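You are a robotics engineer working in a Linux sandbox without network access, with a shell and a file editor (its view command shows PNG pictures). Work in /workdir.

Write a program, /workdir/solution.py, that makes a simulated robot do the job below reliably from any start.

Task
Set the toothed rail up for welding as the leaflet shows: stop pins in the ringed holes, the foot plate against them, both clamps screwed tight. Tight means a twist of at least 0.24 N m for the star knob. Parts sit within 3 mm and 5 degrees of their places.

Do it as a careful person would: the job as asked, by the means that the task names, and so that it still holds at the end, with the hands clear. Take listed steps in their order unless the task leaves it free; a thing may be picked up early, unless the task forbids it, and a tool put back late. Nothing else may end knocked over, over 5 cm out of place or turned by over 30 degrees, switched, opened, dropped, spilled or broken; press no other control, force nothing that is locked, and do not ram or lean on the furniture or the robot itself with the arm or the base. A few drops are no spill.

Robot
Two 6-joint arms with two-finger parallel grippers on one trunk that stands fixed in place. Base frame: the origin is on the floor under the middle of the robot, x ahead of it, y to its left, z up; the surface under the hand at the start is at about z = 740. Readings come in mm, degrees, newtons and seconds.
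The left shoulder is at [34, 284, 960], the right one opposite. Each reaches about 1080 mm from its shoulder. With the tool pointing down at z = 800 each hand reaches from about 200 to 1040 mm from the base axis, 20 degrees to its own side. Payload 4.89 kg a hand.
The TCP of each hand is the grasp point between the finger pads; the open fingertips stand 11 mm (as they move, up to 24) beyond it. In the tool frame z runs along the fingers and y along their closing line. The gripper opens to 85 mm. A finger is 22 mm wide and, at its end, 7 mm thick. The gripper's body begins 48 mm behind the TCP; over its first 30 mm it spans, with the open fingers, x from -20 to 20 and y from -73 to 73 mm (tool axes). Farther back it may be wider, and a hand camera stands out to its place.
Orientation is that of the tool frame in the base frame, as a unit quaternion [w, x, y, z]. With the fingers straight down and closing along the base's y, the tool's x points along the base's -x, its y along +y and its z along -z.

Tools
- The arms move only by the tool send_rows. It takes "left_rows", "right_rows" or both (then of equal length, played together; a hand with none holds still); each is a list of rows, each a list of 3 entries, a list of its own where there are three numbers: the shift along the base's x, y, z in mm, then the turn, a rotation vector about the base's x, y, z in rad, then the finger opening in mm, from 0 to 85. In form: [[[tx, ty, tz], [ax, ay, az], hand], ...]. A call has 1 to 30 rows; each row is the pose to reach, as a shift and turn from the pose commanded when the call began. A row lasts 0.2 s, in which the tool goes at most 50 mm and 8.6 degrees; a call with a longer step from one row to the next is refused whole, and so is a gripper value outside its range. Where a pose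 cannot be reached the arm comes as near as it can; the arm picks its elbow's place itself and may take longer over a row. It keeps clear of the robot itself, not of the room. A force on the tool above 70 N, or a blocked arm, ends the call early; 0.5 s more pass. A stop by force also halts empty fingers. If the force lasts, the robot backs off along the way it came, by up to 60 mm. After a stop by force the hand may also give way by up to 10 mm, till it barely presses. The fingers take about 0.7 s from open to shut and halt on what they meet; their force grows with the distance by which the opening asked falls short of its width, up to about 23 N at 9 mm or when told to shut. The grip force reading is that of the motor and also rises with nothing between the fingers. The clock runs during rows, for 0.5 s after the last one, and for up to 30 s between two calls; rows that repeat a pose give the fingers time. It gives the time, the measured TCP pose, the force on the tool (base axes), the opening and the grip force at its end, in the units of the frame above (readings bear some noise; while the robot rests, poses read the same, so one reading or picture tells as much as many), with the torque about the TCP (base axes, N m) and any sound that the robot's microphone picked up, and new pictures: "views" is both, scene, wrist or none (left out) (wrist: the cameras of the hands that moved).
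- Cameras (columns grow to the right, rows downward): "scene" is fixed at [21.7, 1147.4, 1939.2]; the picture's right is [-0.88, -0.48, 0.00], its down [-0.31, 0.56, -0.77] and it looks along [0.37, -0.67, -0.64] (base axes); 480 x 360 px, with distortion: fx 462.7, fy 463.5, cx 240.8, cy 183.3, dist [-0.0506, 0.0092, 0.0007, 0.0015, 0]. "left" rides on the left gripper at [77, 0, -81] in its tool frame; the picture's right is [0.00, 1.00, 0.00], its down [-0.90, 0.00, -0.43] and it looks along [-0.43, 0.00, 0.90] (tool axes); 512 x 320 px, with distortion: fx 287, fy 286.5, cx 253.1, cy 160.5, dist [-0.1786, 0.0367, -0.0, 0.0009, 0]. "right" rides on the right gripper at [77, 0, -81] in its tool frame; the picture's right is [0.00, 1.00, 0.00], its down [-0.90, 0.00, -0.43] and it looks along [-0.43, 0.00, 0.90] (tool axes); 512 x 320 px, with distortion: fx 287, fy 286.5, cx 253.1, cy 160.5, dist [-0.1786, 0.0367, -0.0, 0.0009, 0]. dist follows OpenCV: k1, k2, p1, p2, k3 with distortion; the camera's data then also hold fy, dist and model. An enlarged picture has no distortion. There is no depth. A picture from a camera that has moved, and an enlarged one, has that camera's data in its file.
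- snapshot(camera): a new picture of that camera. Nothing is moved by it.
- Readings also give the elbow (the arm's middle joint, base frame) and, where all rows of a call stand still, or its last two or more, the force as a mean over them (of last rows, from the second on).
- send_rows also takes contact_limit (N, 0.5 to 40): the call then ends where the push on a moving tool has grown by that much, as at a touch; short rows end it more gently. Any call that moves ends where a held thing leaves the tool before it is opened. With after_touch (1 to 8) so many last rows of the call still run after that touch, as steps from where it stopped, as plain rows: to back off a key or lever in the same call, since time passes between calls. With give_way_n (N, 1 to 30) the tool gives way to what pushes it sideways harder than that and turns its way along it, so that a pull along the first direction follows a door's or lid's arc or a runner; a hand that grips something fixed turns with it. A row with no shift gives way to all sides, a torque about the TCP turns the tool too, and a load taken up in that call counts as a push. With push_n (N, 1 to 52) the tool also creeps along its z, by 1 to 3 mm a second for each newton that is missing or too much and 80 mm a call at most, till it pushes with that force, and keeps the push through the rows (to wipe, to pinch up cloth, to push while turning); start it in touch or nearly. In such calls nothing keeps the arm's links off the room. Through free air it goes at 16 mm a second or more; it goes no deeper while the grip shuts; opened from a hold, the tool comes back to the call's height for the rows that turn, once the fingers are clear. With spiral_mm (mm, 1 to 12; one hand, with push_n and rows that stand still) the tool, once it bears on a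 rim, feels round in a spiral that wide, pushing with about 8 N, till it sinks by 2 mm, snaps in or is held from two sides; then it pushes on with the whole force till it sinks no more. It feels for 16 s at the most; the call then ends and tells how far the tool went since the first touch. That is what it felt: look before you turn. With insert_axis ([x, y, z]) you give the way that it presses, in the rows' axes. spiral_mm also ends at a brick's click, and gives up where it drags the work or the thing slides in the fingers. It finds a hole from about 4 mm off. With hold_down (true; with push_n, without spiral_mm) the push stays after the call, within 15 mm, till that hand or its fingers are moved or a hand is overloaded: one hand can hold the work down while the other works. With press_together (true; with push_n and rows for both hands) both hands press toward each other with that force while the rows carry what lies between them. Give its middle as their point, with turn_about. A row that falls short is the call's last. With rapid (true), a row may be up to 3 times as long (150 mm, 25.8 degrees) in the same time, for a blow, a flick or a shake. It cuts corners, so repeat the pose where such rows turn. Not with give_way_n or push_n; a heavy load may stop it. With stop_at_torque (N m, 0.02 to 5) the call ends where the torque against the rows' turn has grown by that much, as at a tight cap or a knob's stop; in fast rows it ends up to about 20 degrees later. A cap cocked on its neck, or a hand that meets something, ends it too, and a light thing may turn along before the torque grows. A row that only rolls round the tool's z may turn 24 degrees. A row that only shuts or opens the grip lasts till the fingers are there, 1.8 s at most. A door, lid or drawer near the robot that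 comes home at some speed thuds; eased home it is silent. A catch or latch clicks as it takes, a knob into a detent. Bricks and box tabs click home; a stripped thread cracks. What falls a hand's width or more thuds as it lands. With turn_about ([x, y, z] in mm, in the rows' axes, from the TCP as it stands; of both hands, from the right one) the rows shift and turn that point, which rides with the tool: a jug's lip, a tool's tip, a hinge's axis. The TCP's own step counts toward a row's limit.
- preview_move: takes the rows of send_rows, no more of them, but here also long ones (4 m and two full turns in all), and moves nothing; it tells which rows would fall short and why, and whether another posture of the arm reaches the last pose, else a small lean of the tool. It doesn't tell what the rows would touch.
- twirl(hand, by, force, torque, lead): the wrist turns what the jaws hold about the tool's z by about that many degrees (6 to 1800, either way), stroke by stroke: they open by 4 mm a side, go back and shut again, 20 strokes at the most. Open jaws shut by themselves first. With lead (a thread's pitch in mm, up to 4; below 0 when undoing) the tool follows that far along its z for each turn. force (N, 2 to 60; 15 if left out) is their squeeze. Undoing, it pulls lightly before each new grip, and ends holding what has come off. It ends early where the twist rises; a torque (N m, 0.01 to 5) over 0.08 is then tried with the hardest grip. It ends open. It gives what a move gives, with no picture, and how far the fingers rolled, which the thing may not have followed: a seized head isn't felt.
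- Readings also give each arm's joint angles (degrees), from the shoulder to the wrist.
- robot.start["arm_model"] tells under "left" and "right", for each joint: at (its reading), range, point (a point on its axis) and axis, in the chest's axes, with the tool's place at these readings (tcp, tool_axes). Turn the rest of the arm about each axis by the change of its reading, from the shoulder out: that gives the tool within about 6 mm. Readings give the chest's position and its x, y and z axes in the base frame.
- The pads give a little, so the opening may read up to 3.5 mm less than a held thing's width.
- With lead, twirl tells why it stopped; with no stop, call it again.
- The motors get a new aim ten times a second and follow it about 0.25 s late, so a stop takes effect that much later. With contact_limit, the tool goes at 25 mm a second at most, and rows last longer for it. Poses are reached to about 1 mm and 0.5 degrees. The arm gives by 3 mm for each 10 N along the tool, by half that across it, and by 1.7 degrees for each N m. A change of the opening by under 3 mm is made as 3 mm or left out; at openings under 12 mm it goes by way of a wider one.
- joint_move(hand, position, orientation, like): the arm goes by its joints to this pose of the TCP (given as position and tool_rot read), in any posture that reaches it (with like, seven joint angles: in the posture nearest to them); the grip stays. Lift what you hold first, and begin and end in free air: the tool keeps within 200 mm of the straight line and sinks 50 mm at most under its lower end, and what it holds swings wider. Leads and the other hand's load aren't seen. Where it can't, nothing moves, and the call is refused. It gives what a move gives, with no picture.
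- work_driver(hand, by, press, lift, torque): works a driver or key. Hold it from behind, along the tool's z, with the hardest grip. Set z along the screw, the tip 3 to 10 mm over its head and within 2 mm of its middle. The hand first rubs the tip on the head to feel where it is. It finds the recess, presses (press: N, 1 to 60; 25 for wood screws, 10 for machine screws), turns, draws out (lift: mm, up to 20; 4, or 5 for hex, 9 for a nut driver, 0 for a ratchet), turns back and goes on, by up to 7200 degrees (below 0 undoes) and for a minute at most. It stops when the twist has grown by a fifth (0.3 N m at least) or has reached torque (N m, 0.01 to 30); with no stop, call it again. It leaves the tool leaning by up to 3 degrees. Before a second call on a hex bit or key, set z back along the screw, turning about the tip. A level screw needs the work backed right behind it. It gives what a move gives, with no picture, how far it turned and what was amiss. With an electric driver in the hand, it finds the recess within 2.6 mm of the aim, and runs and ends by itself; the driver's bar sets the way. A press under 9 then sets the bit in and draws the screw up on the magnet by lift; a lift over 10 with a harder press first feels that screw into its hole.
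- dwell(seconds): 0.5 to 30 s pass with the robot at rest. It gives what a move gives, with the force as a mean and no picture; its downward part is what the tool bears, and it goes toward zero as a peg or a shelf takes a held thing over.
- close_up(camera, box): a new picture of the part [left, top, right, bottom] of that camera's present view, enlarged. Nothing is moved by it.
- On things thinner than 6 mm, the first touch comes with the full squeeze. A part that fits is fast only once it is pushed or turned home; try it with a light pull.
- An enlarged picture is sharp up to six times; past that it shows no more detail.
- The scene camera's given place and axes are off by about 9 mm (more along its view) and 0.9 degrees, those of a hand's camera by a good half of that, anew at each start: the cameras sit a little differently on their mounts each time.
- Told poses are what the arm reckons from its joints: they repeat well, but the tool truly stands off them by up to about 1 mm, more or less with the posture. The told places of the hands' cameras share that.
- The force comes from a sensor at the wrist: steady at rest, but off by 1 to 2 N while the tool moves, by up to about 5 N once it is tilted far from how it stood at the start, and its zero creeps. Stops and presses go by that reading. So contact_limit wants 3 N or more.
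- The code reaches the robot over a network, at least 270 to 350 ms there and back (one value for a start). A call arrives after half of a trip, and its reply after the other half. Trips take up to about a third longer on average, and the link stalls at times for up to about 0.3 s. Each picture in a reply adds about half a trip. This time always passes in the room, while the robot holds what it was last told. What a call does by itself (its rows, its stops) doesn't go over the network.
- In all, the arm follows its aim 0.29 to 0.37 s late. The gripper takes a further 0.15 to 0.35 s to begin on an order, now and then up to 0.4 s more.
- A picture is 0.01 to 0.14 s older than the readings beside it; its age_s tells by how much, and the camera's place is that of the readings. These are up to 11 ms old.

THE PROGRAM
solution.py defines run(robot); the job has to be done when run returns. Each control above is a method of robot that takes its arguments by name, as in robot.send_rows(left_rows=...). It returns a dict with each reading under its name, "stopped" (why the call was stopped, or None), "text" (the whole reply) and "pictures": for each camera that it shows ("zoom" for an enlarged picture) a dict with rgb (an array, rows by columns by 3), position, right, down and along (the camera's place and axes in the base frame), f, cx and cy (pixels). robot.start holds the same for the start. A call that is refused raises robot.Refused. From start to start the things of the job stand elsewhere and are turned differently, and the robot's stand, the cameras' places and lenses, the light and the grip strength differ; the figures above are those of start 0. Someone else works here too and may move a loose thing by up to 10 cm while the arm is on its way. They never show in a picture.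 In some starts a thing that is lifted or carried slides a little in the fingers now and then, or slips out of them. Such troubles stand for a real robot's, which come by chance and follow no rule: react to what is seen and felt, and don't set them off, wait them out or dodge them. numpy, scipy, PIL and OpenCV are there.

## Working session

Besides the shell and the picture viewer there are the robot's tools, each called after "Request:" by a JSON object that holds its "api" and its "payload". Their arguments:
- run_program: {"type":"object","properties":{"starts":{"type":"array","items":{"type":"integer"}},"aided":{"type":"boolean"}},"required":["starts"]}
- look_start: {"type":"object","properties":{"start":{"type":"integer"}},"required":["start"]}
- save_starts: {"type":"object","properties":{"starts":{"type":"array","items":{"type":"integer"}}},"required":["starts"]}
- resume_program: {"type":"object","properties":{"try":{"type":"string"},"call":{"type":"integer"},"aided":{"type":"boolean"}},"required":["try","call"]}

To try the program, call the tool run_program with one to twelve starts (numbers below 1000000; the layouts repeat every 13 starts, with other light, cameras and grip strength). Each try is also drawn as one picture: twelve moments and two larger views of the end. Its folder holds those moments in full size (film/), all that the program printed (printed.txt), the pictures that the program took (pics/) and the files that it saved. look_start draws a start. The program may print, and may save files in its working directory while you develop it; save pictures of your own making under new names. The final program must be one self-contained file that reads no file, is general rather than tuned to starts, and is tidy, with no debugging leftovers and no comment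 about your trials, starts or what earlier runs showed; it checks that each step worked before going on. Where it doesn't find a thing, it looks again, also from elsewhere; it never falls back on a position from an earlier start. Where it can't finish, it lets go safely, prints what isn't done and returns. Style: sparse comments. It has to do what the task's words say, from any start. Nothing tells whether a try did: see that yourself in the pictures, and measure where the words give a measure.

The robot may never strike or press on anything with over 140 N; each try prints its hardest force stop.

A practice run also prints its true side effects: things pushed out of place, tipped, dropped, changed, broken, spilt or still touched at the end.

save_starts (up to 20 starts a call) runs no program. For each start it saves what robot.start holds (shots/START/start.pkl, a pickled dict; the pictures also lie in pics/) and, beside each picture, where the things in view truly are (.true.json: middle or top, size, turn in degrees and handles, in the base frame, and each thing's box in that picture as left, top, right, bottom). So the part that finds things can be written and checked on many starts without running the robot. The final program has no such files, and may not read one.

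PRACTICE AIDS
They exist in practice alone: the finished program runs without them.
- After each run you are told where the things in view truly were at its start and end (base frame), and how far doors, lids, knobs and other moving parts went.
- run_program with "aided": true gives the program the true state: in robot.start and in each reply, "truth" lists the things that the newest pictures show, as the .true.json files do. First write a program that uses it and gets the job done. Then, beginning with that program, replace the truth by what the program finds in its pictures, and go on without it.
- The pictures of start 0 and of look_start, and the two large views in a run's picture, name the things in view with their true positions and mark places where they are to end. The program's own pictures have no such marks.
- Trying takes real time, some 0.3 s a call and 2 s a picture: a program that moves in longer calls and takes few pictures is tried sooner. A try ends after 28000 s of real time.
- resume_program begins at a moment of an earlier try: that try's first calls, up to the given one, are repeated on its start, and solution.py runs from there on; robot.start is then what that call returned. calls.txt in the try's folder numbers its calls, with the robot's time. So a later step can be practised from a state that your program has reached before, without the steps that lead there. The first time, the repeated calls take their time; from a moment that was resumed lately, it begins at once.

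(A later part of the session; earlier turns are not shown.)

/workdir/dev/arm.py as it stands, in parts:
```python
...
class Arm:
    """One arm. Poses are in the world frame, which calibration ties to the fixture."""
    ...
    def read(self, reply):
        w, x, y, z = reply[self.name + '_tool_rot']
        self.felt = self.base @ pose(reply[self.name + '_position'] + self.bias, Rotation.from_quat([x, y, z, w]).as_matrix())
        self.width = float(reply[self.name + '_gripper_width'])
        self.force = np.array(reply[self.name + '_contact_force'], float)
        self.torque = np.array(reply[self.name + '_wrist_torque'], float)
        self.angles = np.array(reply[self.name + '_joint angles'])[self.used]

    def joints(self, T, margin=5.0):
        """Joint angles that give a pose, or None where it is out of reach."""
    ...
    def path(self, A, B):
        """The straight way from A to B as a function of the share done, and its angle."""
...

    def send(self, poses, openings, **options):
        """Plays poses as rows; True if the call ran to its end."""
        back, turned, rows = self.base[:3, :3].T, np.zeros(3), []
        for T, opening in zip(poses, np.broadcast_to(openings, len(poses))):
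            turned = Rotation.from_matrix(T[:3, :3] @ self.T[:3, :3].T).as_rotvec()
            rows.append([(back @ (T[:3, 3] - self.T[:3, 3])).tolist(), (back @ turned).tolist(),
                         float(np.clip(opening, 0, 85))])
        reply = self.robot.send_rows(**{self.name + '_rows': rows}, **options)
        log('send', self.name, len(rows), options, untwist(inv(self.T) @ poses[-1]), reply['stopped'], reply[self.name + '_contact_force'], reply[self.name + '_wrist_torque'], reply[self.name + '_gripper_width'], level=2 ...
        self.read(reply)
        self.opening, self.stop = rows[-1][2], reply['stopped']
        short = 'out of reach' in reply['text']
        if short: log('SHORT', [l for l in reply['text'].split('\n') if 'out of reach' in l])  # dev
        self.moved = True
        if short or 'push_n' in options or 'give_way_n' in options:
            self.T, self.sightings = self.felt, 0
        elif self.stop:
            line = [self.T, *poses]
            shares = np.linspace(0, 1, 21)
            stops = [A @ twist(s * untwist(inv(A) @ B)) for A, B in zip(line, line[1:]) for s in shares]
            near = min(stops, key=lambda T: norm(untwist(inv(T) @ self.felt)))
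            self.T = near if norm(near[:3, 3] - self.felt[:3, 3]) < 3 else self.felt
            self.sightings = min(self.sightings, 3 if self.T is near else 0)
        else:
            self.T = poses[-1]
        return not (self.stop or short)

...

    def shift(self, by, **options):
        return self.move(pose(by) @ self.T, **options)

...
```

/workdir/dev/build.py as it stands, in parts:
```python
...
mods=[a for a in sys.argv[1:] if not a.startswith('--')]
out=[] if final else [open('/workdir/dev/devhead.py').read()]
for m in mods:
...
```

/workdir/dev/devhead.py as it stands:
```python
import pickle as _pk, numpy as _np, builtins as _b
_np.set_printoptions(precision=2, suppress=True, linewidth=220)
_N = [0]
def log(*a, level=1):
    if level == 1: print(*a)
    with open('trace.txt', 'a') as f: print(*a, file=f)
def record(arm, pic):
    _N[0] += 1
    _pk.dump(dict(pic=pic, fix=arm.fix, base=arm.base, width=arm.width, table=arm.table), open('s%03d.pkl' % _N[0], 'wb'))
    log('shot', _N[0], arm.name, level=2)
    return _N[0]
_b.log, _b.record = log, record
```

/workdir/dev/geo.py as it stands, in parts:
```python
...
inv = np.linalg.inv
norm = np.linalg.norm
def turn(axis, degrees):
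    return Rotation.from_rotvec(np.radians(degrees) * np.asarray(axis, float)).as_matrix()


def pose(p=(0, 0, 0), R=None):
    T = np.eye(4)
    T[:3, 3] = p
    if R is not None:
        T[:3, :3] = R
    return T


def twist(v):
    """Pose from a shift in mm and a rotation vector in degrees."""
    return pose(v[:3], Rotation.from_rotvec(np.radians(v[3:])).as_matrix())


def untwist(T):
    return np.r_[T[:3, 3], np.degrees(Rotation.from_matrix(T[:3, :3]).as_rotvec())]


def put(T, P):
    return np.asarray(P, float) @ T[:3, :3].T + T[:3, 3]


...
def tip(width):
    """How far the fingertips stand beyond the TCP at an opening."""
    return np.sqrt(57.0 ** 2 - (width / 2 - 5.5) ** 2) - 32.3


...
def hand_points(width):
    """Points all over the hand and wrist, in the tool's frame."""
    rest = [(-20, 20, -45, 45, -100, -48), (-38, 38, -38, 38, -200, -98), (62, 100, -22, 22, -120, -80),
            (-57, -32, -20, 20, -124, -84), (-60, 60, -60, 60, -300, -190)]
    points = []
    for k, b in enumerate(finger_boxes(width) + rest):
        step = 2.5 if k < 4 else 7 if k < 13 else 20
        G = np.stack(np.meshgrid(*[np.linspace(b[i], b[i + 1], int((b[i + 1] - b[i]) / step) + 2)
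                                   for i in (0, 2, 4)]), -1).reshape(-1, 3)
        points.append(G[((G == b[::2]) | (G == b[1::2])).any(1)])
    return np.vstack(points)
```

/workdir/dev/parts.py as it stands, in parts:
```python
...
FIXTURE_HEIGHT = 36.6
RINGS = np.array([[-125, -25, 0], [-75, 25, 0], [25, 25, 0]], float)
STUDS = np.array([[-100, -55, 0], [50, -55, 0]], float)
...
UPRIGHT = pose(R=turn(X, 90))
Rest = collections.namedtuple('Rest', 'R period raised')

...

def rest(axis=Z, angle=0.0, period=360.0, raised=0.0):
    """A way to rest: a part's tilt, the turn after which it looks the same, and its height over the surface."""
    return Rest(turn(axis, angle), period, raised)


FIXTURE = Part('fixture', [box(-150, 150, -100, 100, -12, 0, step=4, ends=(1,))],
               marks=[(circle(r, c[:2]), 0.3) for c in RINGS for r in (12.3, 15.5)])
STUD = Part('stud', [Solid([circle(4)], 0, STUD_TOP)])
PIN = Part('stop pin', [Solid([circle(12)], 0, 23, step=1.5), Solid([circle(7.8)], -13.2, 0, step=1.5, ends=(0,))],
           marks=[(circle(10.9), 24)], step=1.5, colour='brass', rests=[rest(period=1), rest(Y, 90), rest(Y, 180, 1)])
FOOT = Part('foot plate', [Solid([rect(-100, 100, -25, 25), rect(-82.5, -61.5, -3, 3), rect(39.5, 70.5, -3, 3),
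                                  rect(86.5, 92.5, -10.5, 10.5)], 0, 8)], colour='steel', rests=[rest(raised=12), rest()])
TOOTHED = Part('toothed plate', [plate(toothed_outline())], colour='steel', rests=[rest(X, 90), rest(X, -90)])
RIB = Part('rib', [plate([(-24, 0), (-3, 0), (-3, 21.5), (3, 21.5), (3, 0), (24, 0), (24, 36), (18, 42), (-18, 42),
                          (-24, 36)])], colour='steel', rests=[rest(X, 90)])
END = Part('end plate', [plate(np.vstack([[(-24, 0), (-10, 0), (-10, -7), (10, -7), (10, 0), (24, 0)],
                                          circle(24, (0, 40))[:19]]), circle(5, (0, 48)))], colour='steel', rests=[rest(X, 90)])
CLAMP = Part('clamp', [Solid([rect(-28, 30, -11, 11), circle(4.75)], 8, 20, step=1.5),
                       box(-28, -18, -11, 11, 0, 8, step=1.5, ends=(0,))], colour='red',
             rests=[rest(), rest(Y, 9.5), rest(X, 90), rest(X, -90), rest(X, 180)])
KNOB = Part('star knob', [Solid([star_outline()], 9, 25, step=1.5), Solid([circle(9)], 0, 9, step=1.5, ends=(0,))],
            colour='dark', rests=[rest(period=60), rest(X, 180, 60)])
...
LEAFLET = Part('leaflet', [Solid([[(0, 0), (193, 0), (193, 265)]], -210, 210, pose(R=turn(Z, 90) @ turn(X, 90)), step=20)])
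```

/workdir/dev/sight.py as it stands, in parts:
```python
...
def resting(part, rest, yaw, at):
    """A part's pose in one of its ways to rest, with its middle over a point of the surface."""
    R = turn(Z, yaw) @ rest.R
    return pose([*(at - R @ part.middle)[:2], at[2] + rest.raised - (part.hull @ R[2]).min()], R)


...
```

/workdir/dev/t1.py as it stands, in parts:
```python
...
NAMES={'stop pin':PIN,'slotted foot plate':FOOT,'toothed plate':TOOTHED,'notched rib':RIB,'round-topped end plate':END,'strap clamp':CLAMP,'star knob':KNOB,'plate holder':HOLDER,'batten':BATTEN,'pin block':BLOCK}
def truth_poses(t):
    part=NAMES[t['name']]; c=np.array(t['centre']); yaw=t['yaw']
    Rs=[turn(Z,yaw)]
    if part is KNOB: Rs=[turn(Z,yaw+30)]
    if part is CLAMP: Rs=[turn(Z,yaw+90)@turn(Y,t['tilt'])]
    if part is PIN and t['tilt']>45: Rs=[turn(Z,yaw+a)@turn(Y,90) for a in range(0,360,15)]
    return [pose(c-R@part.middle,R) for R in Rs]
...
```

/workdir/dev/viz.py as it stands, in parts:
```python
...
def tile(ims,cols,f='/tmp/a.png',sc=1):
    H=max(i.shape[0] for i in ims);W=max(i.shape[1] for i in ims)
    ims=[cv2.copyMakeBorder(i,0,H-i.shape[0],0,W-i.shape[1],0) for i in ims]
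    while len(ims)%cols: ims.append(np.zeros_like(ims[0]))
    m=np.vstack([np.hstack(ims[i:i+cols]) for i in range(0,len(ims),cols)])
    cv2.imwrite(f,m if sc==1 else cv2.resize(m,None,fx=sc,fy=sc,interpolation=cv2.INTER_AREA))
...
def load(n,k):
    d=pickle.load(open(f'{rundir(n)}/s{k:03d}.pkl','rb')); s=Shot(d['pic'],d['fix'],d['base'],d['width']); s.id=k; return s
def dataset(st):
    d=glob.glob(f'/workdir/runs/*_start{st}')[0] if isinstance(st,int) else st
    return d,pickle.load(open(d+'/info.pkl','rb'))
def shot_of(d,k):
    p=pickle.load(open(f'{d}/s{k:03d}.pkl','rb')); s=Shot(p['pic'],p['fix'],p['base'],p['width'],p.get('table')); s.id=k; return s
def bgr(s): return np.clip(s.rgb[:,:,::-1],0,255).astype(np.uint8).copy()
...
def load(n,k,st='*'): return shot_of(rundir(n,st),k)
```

```bash
cd /workdir/dev; python3 - <<'EOF'
s=open('arm.py').read()
i=s.index("    def send(self"); j=s.index("    def shift(self")
s=s[:i]+'''    def line(self, A, B, pace, ease=True):
        """Poses along the straight way from A to B, at most `pace` mm and 8 degrees apart."""
        way, angle = self.path(A, B)
        steps = max(norm(B[:3, 3] - A[:3, 3]) / pace, angle / 8.0)
        n = int(np.ceil(steps + ease * min(steps, 2) + 1e-6))
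        speed = np.minimum(np.minimum(np.arange(n), np.arange(n)[::-1]) + 1, 3 if ease else 1)
        return [way(s) for s in np.cumsum(speed) / speed.sum()]

    def rows(self, poses, openings):
        back = self.base[:3, :3].T
        return {self.name + '_rows': [
            [(back @ (T[:3, 3] - self.T[:3, 3])).tolist(),
             (back @ Rotation.from_matrix(T[:3, :3] @ self.T[:3, :3].T).as_rotvec()).tolist(), float(np.clip(opening, 0, 85))]
            for T, opening in zip(poses, np.broadcast_to(openings, len(poses)))]}

    def reaches(self, stops):
        """Whether the robot's own preview lets the arm pass through these poses."""
        poses = [way(s) for A, B in zip([self.T, *stops], stops) for way, angle in [self.path(A, B)]
                 for s in np.linspace(0, 1, int(angle / 70) + 2)[1:]]
        try:
            text = self.robot.preview_move(**self.rows(poses[:30], self.opening))['text']
        except self.robot.Refused as e:
            log('preview refused', e)  # dev
            return True
        if 'fall short' in text: log('preview', text, level=2)  # dev
        return 'would fall short' not in text

    def send(self, poses, openings, **options):
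        """Plays poses as rows; True if the call ran to its end."""
        reply = self.robot.send_rows(**self.rows(poses, openings), **options)
        log('send', self.name, len(poses), options, poses[-1][:3, 3] - self.T[:3, 3], 'F', reply[self.name + '_contact_force'], reply[self.name + '_wrist_torque'], 'w', reply[self.name + '_gripper_width'], reply['stopped'] or '', extra(reply), level=2)  # dev
        self.read(reply)
        self.opening, self.stop, self.moved = float(np.ravel(openings)[-1]), reply['stopped'], True
        short = 'out of reach' in reply['text']
        if short: log('SHORT', [l for l in reply['text'].split('\\n') if 'out of reach' in l])  # dev
        if short or 'push_n' in options or 'give_way_n' in options:
            self.T, self.sightings = self.felt, 0
        elif self.stop:
            line = [self.T, *poses]
            shares = np.linspace(0, 1, 21)
            stops = [A @ twist(s * untwist(inv(A) @ B)) for A, B in zip(line, line[1:]) for s in shares]
            near = min(stops, key=lambda T: norm(untwist(inv(T) @ self.felt)))
            self.T = near if norm(near[:3, 3] - self.felt[:3, 3]) < 3 else self.felt
            self.sightings = min(self.sightings, 3 if self.T is near else 0)
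        else:
            self.T = poses[-1]
        return not (self.stop or short)

    def play(self, poses, opening=None, **options):
        opening = self.opening if opening is None else opening
        return all(self.send(poses[k:k + 30], opening, **options) for k in range(0, len(poses), 30))

    def move(self, T, opening=None, pace=40.0, **options):
        """Goes straight to a pose; False if it was stopped."""
        return self.play(self.line(self.T, T, pace, 'contact_limit' not in options), opening, **options)

'''+s[j:]
open('arm.py','w').write(s)
s=open('geo.py').read()
s=s.replace("""        step = 2.5 if k < 4 else 7 if k < 13 else 20
""","""        step = 2.5 if k < 4 else 6 if k < 14 else 20
        b = np.array(b) + (k >= 4) * np.tile([-2, 2], 3)
""")
open('geo.py','w').write(s)
s=open('devhead.py').read()
s=s.replace("_b.log, _b.record = log, record","""def extra(reply):
    return {k: v for k, v in reply.items() if not k.startswith(('left_', 'right_', 'chest')) and k not in ('stopped', 'text', 'pictures', 'truth')}
_b.log, _b.record, _b.extra = log, record, extra""")
open('devhead.py','w').write(s)
EOF
cat > plan.py <<'EOF'
from sight import *  # dev


class Relief:
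    """The heights of everything on the table, widened by three margins."""
    CORNER, SHAPE = np.array([150, -850]), (1250, 1700)

    def __init__(self, things, table):
        heights = np.full(self.SHAPE, table, np.float32)
        for part, T in things:
            P = put(T, part.skin)
            np.maximum.at(heights, self.cells(P), P[:, 2].astype(np.float32))
        self.table = table
        self.maps = [cv2.dilate(heights, cv2.getStructuringElement(cv2.MORPH_ELLIPSE, (2 * r + 1,) * 2)) for r in (2, 5, 10)]

    def cells(self, P):
        return tuple(np.clip(np.round(P[:, :2] - self.CORNER).astype(int), 0, np.array(self.SHAPE) - 1).T)

    def gaps(self, P):
        """How far points stand clear of it all, for each margin."""
        cells = self.cells(P)
        return np.array([(P[:, 2] - heights[cells]).min() for heights in self.maps])


Grip = collections.namedtuple('Grip', 'G width cost')


def grips(across, width, holds, leans=(0,), down=-Z):
    """Tool poses in a part's frame. A hold is (point, how far the fingertips pass it, cost)."""
    found = []
    for (point, depth, cost), lean, side in itertools.product(holds, leans, (1, -1)):
        z, y = turn(across, lean) @ down, side * across
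        found.append(Grip(pose(point + z * (depth - tip(width)), np.stack([np.cross(y, z), y, z], 1)), width, cost))
    return found


def both_ways(*angles):
    return sorted({sign * a for a in angles for sign in (1, -1)})


GRIPS = {
    PIN: [g for a in range(0, 180, 15) for g in grips(
        turn(Z, a) @ Y, 24, [((0, 0, 13), 9, 0), ((0, 0, 16), 6.5, 0.3), ((0, 0, 8), 6, 0.6)],
        both_ways(0, 8, 16, 24, 35, 45, 55, 65, 78, 90, 105, 120, 135, 150, 180))],
    FOOT: grips(Y, 50, [((x - 1, 0, 4), 2.5, abs(x) / 10) for x in (0, -12, 12)]),
    TOOTHED: grips(Y, 5, [((x, 0, 30), 13, abs(x + 5) / 10) for x in (-5, -15, 5)]),
    END: grips(X, 48, [((0, 0, 30), 10, 0)]),
    RIB: grips(X, 48, [((0, 0, 28), 8, 0)]),
    CLAMP: grips(Y, 22, [((x, 0, 14), depth, abs(x + 3) / 10 + (7 - depth) / 5) for x in (-3, -10, 4) for depth in (7, 4.5)],
                 both_ways(0, 9.5, 20)),
    KNOB: [g for a in (0, 60, 120) for g in grips(turn(Z, a) @ Y, 37, [((0, 0, 17), 7, 0)], both_ways(0, 10, 20, 30))],
}
PLAY = {'take': 12, 'leave': 8}


def plan(arm, part, T, goals, relief):
    """The best grip to take a part from T to one of the goals: (cost, grip, goal), or None."""
    options = GRIPS[part]
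    G = np.array([g.G for g in options])
    takes, leaves = T @ G, np.array(goals)[:, None] @ G

    def posture(P):
        tilt = np.degrees(np.arccos(np.clip(-P[..., 2, 2], -1, 1)))
        return np.where(tilt < 72, (tilt / 30) ** 2, np.inf) + 0.15 * (1 - P[..., 1, 1])

    @functools.lru_cache(None)
    def hindrance(key, width, play):
        P = np.frombuffer(key).reshape(4, 4)
        gaps = np.min([relief.gaps(put(P, hand_points(w))) for w in (width, width + play)], 0)
        if gaps[0] < 0.7 or any(arm.joints(pose(h * Z) @ P) is None for h in (0, 50)):
            return np.inf
        return (gaps < 0.7) @ np.array([0, 1.5, 0.5])

    costs = posture(takes) + posture(leaves) + [g.cost for g in options]
    found = []
    for i, k in zip(*np.unravel_index(np.argsort(costs, axis=None), costs.shape)):
        if costs[i, k] >= min([f[0] for f in found], default=np.inf):
            break
        cost = costs[i, k]
        for P, play in ((takes[k], PLAY['take']), (leaves[i, k], PLAY['leave'])):
            if cost < np.inf:
                cost += hindrance((P.round(2) + 0.0).tobytes(), options[k].width, play)
        if cost < np.inf:
            found.append((cost, options[k], goals[i]))
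    return min(found, key=lambda f: f[0], default=None)
EOF
cat > t6.py <<'EOF'
from t1 import *
from plan import *
class Rb: pass
rb=Rb(); rb.start=pickle.load(open('/workdir/shots/0/start.pkl','rb'))
L,R=Arm(rb,'left'),Arm(rb,'right')
out=pickle.load(open('/tmp/fits.pkl','rb'))
P={p.name:p for p in NAMES.values()}; P['knob']=KNOB
for st in out:
    d,info=dataset(st); F=info['F']
    things=[(P[n],T) for n,T,_ in out[st]]
    fixed=[(FIXTURE,F)]+[(STUD,F@pose(s)) for s in STUDS]+[(NAMES[t['name']],truth_poses(t)[0]) for t in info['truth'] if t['name'] in('pin block','batten')]
    t=[t for t in info['truth'] if t['name']=='leaflet'][0]; Rl=turn(Z,t['yaw']); fixed.append((LEAFLET,pose(t['centre']-Rl@LEAFLET.middle,Rl)))
    foot=F@pose((-13,-12,0))
    G={PIN:[[F@pose(r,turn(Z,a)) for a in range(0,360,15)] for r in RINGS],FOOT:[[foot]],TOOTHED:[[foot@pose((0,0,8))]],END:[[foot@pose((89.5,0,8),turn(Z,a)) for a in (90,-90)]],
       RIB:[[foot@pose((x,0,8),turn(Z,a)) for a in (90,-90)] for x in (-47,23)],CLAMP:[[F@pose(s,turn(Z,90))] for s in STUDS],KNOB:[[F@pose(s+20*Z,turn(Z,a)) for a in range(0,360,15)] for s in STUDS]}
    o=[]
    for part,gl in G.items():
        for goals,k in zip(gl,[k for k,t in enumerate(things) if t[0] is part]):
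            t0=time.time()
            rel=Relief(fixed+[t for j,t in enumerate(things) if j!=k],F[2,3]-FIXTURE_HEIGHT)
            p=plan(L if part.colour=='steel' else R,part,things[k][1],goals,rel)
            tilt=lambda T: np.degrees(np.arccos(-T[2,2]))
            o.append('%s %s %.1fs'%(part.name[:6],'NONE' if p is None else '%.1f(%.0f,%.0f)'%(p[0],tilt(things[k][1]@p[1].G),tilt(p[2]@p[1].G)),time.time()-t0))
            things[k]=(part,goals[0])
    print(st,' | '.join(o))
EOF
ls /workdir/shots; python3 t6.py 2>&1 | tail -15
```

```text
0
1
10
11
12
2
3
4
5
6
7
8
9
/workdir/dev/t6.py:22: RuntimeWarning: invalid value encountered in arccos
  tilt=lambda T: np.degrees(np.arccos(-T[2,2]))
13 stop p NONE 0.3s | stop p NONE 0.3s | stop p 0.1(8,8) 0.2s | foot p 0.3(1,0) 0.1s | toothe 0.3(0,0) 0.1s | end pl NONE 0.1s | rib 0.2(0,0) 0.1s | rib 0.2(0,0) 0.1s | clamp 0.6(1,9) 0.1s | clamp 1.0(0,0) 0.1s | star k 0.0(0,0) 0.1s | star k 0.5(0,0) 0.2s
14 stop p 0.0(0,nan) 0.1s | stop p 0.0(0,nan) 0.1s | stop p 0.0(0,nan) 0.1s | foot p 0.3(1,nan) 0.1s | toothe 0.2(1,nan) 0.1s | end pl 0.2(0,nan) 0.1s | rib 0.2(0,nan) 0.1s | rib 0.2(0,nan) 0.1s | clamp 1.0(0,nan) 0.1s | clamp 0.7(9,nan) 0.1s | star k 0.0(0,nan) 0.1s | star k 0.5(0,nan) 0.2s
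15 stop p 0.0(1,0) 0.1s | stop p 0.0(0,0) 0.1s | stop p 0.0(1,0) 0.1s | foot p 0.3(0,0) 0.1s | toothe 0.3(0,0) 0.1s | end pl 0.2(0,0) 0.1s | rib 0.2(0,0) 0.1s | rib 0.2(0,0) 0.1s | clamp 0.8(9,0) 0.1s | clamp 0.9(9,0) 0.1s | star k 0.0(0,0) 0.1s | star k 0.5(0,0) 0.2s
16 stop p 0.0(1,0) 0.1s | stop p 0.0(0,0) 0.1s | stop p 0.0(0,0) 0.1s | foot p 0.3(0,0) 0.1s | toothe 0.3(0,0) 0.1s | end pl 0.2(0,0) 0.1s | rib 0.2(0,0) 0.1s | rib 0.2(0,0) 0.1s | clamp 1.0(0,0) 0.2s | clamp 1.0(0,0) 0.1s | star k 0.0(0,0) 0.1s | star k 0.5(0,0) 0.2s
17 stop p 0.0(0,0) 0.1s | stop p 0.0(0,0) 0.1s | stop p 0.0(0,0) 0.1s | foot p 0.3(0,0) 0.1s | toothe 0.2(0,0) 0.1s | end pl 0.2(0,0) 0.1s | rib 0.2(0,0) 0.1s | rib 0.2(0,0) 0.1s | clamp NONE 0.1s | clamp 1.0(0,0) 0.1s | star k 0.0(0,0) 0.1s | star k 0.5(0,0) 0.2s
18 stop p 0.0(0,0) 0.1s | stop p 1.4(16,16) 1.0s | stop p 0.0(0,0) 0.1s | foot p 0.3(1,0) 0.1s | toothe 0.2(0,0) 0.1s | end pl NONE 0.1s | rib 0.2(0,0) 0.1s | rib 0.2(1,0) 0.1s | clamp NONE 0.1s | clamp 1.2(9,9) 0.2s | star k 0.0(0,0) 0.1s | star k 0.5(0,nan) 0.2s
19 stop p 2.1(0,0) 1.5s | stop p 0.0(0,0) 0.1s | stop p 0.0(0,0) 0.1s | foot p 0.2(0,0) 0.1s | toothe 0.3(0,0) 0.1s | end pl 2.1(0,0) 0.1s | rib 0.1(0,0) 0.1s | rib 0.1(0,0) 0.1s | clamp 0.8(9,0) 0.1s | clamp 1.2(9,9) 0.2s | star k 0.0(0,0) 0.1s | star k 0.5(0,0) 0.2s
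20 stop p 0.0(0,0) 0.1s | stop p 0.0(0,0) 0.1s | stop p 0.0(0,0) 0.1s | foot p 0.3(1,0) 0.1s | toothe 0.3(0,0) 0.1s | end pl NONE 0.1s | rib 0.1(0,0) 0.1s | rib 0.1(0,0) 0.1s | clamp 0.7(9,0) 0.1s | clamp 1.2(9,9) 0.2s | star k 0.0(0,0) 0.1s | star k 0.5(0,0) 0.2s
21 stop p 0.0(0,nan) 0.1s | stop p 0.0(0,0) 0.1s | stop p 0.0(0,0) 0.1s | foot p 0.3(1,0) 0.1s | toothe 0.3(0,0) 0.1s | end pl 0.2(0,0) 0.1s | rib 0.2(0,0) 0.1s | rib 0.2(0,0) 0.1s | clamp 1.0(1,0) 0.2s | clamp 1.0(0,0) 0.2s | star k 0.0(0,0) 0.1s | star k 0.5(0,0) 0.2s
22 stop p NONE 0.3s | stop p 0.0(0,0) 0.1s | stop p 0.0(0,0) 0.1s | foot p 0.3(1,0) 0.1s | toothe 0.2(0,0) 0.1s | end pl 0.2(0,0) 0.1s | rib 0.2(0,0) 0.1s | rib 0.2(0,0) 0.1s | clamp 0.7(9,0) 0.1s | clamp 0.9(9,0) 0.1s | star k 0.0(0,0) 0.1s | star k 0.5(0,0) 0.2s
23 stop p 9.7(55,55) 0.9s | stop p NONE 0.3s | stop p 0.0(0,0) 0.1s | foot p 0.3(0,0) 0.1s | toothe 0.3(0,0) 0.1s | end pl 2.2(0,0) 0.1s | rib 0.2(1,0) 0.1s | rib 0.2(0,0) 0.1s | clamp 0.7(9,0) 0.1s | clamp 1.3(0,10) 0.1s | star k 0.0(0,0) 0.1s | star k 0.5(0,0) 0.2s
24 stop p 0.0(0,0) 0.1s | stop p 0.0(0,0) 0.1s | stop p 0.0(0,0) 0.1s | foot p 0.3(1,0) 0.1s | toothe 0.3(0,0) 0.1s | end pl 0.1(0,0) 0.1s | rib 0.1(0,0) 0.1s | rib 0.1(0,0) 0.1s | clamp 0.6(9,0) 0.1s | clamp 0.9(9,0) 0.1s | star k 0.0(0,0) 0.1s | star k 0.5(0,nan) 0.2s
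```

```bash
cd /workdir/dev; python3 - <<'EOF'
s=open('plan.py').read()
i=s.index("Grip = collections"); 
s=s[:i]+'''Grip = collections.namedtuple('Grip', 'G width cost')
Plan = collections.namedtuple('Plan', 'cost grip goal open_to_take open_to_leave')


def grips(across, width, holds, leans=(0,), down=-Z):
    """Tool poses in a part's frame. A hold is (point, how far the fingertips pass it, cost)."""
    found = []
    for (point, depth, cost), lean, side in itertools.product(holds, leans, (1, -1)):
        z, y = turn(across, lean) @ down, side * across
        found.append(Grip(pose(point + z * (depth - tip(width)), np.stack([np.cross(y, z), y, z], 1)), width, cost))
    return found


def both_ways(*angles):
    return sorted({sign * a for a in angles for sign in (1, -1)})


ALL_ROUND = both_ways(0, 10, 20, 32, 45, 58, 70, 80, 90, 105, 120, 135, 150, 165, 180)
GRIPS = {
    PIN: [g for a in range(0, 180, 15) for g in grips(
        turn(Z, a) @ Y, 24, [((0, 0, 13), 9, 0), ((0, 0, 16), 6.5, 0.3), ((0, 0, 13), 5, 0.5), ((0, 0, 8), 6, 0.6)], ALL_ROUND)],
    FOOT: grips(Y, 50, [((x - 1, 0, 4), 2.5, abs(x) / 10) for x in (0, -12, 12)]),
    TOOTHED: grips(Y, 5, [((x, 0, 30), 13, abs(x + 5) / 10) for x in (-5, -15, 5)]),
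    END: grips(X, 48, [((0, 0, 35), depth, (15 - depth) / 10) for depth in (15, 9, 5)]),
    RIB: grips(X, 48, [((0, 0, 28), 8, 0), ((0, 0, 28), 3, 1)]),
    CLAMP: grips(Y, 22, [((x, 0, 14), depth, abs(x + 3) / 10 + (7 - depth) / 5) for x in (-3, -10, -17, 4, 14)
                         for depth in (7, 4.5)], both_ways(0, 9.5, 20, 30)) +
           grips(X, 58, [((1, 0, 14), 4.5, 3)], ALL_ROUND),
    KNOB: [g for a in (0, 60, 120) for g in grips(turn(Z, a) @ Y, 37, [((0, 0, 17), 7, 0), ((0, 0, 17), 3, 1)], ALL_ROUND)],
}


class Planner:
    """Chooses grips for one arm among the things of one relief."""

    def __init__(self, arm, part, relief):
        self.arm, self.part, self.relief, self.judged = arm, part, relief, {}

    def room(self, P, width):
        """The cost of the hand's standing at P, and how wide it may open there."""
        key = (P.round(2) + 0.0).tobytes(), width
        if key not in self.judged:
            def cost(opening):
                tight = self.relief.gaps(put(P, hand_points(opening))) < 0.7
                return np.inf if tight[0] else tight @ np.array([0, 1.0, 0.4])

            free = cost(width) < np.inf and all(self.arm.joints(pose(h * Z) @ P) is not None for h in (0, 50))
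            self.judged[key] = min((cost(width + play) + extra, width + play)
                                   for play, extra in ((12, 0), (8, 0.5), (5, 1.5))) if free else (np.inf, 0)
        return self.judged[key]

    def direct(self, T, goals):
        """The best way to take the part from T to one of the goals, or None."""
        def posture(P):
            tilt = np.degrees(np.arccos(np.clip(-P[..., 2, 2], -1, 1)))
            return np.where(tilt < 66, (tilt / 30) ** 2, np.inf) + 0.15 * (1 - P[..., 1, 1])

        options = GRIPS[self.part]
        G = np.array([g.G for g in options])
        takes, leaves = T @ G, np.reshape(goals, (-1, 1, 4, 4)) @ G
        costs = posture(takes) + posture(leaves) + [g.cost for g in options]
        best = Plan(np.inf, None, None, 0, 0)
        for i, k in zip(*np.unravel_index(np.argsort(costs, axis=None), costs.shape)):
            if costs[i, k] >= best.cost - 0.05:
                break
            first, take = self.room(takes[k], options[k].width)
            if costs[i, k] + first < best.cost:
                second, leave = self.room(leaves[i, k], options[k].width)
                if costs[i, k] + first + second < best.cost:
                    best = Plan(costs[i, k] + first + second, options[k], goals[i], take, leave)
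        return best if best.grip else None

    def free_spot(self):
        """A bare piece of table where the arm works easily."""
        bare = cv2.distanceTransform((self.relief.maps[0] <= self.relief.table).astype(np.uint8), cv2.DIST_L2, 3)
        spots = np.array([[x, y * self.arm.side, self.relief.table] for x in range(580, 800, 15) for y in range(100, 500, 15)])
        merit = np.minimum(bare[self.relief.cells(spots)], self.part.radius + 110)
        return spots[np.argmax(merit - 0.05 * norm(spots[:, :2] - (660, 280 * self.arm.side), axis=1))]

    def by_stages(self, T, goals):
        """A first step where no one grip serves: the part is laid on the table so that a later one does."""
        spot = self.free_spot()
        stages = [resting(self.part, rest, yaw, spot) for rest in self.part.rests if rest.stable
                  for yaw in np.arange(0, rest.period, 30)]
        for _ in range(2):
            onward = [(plan.cost, S) for S in stages for plan in [self.direct(S, goals)] if plan]
            plans = [(cost + plan.cost, plan) for cost, S in onward for plan in [self.direct(T, [S])] if plan]
            if plans:
                return min(plans, key=lambda p: p[0])[1]
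            goals = [S for _, S in onward]
        return None
'''
open('plan.py','w').write(s)
s=open('parts.py').read()
s=s.replace("'R period raised'","'R period raised stable'").replace("def rest(axis=Z, angle=0.0, period=360.0, raised=0.0):","def rest(axis=Z, angle=0.0, period=360.0, raised=0.0, stable=True):").replace("period, raised)","period, raised, stable)")
s=s.replace("rest(raised=12)","rest(raised=12, stable=False)").replace("rests=[rest(), rest(Y, 9.5)","rests=[rest(stable=False), rest(Y, 9.5)")
open('parts.py','w').write(s)
s=open('t6.py').read()
s=s.replace("p=plan(L if part.colour=='steel' else R,part,things[k][1],goals,rel)","pl=Planner(L if part.colour=='steel' else R,part,rel); p=pl.direct(things[k][1],goals); two=p is None; p=p or pl.by_stages(things[k][1],goals)")
s=s.replace("np.arccos(-T[2,2])","np.arccos(min(1,-T[2,2]))").replace("o.append('%s %s %.1fs'%(part.name[:6],","if two or p[0]>1.3: o.append('%s %s %.1fs'%(part.name+'*'*two,")
s=s.replace("'%.1f(%.0f,%.0f)'%(p[0],","'%.1f(%.0f,%.0f) %d %d'%(p[0],").replace("tilt(p[2]@p[1].G))","tilt(p[2]@p[1].G),p[3]-p[1].width,p[4]-p[1].width)")
open('t6.py','w').write(s)
EOF
python3 t6.py 2>&1 | tail -15
```

```text
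13 stop pin* 0.3(0,0) 12 12 1.1s | stop pin* 0.3(0,0) 12 12 0.8s
14 
15 
16 
17 clamp 4.1(9,0) 8 12 0.2s
18 clamp* NONE 0.6s
19 stop pin 1.5(0,0) 12 12 0.3s
20 
21 
22 stop pin* NONE 1.3s
23 stop pin 2.8(10,10) 8 12 0.4s | stop pin* 0.4(0,0) 12 12 0.6s
24 
```

```bash
cd /workdir/dev; python3 - <<'EOF'
from viz import *
ims=[]
for st,name in ((18,'strap clamp'),(22,'stop pin'),(23,'stop pin')):
    d,info=dataset(st)
    k=0
    for t,ids in info['looks']:
        if t['name']==name and (st!=22 or t['tilt']>45) and (st!=23 or k<2):
            k+=1
            print(st,t['centre'],t['yaw'],t['tilt'],info['F'][:3,3])
            ims+=[bgr(shot_of(d,i)) for i in ids[:2 if st==22 else 1]]
tile(ims,3)
EOF
```

```text
18 [734.0, -112.0, 750.0] -103.0 0 [744.    70.63 776.32]
18 [721.0, -170.0, 750.0] -103.0 0 [744.    70.63 776.32]
22 [643.0, -267.0, 752.0] -90.0 90 [643.84 -79.54 776.73]
23 [606.0, -247.0, 759.0] 8.0 0 [593.22 -81.07 776.56]
23 [802.0, -372.0, 752.0] -112.0 90 [593.22 -81.07 776.56]
```

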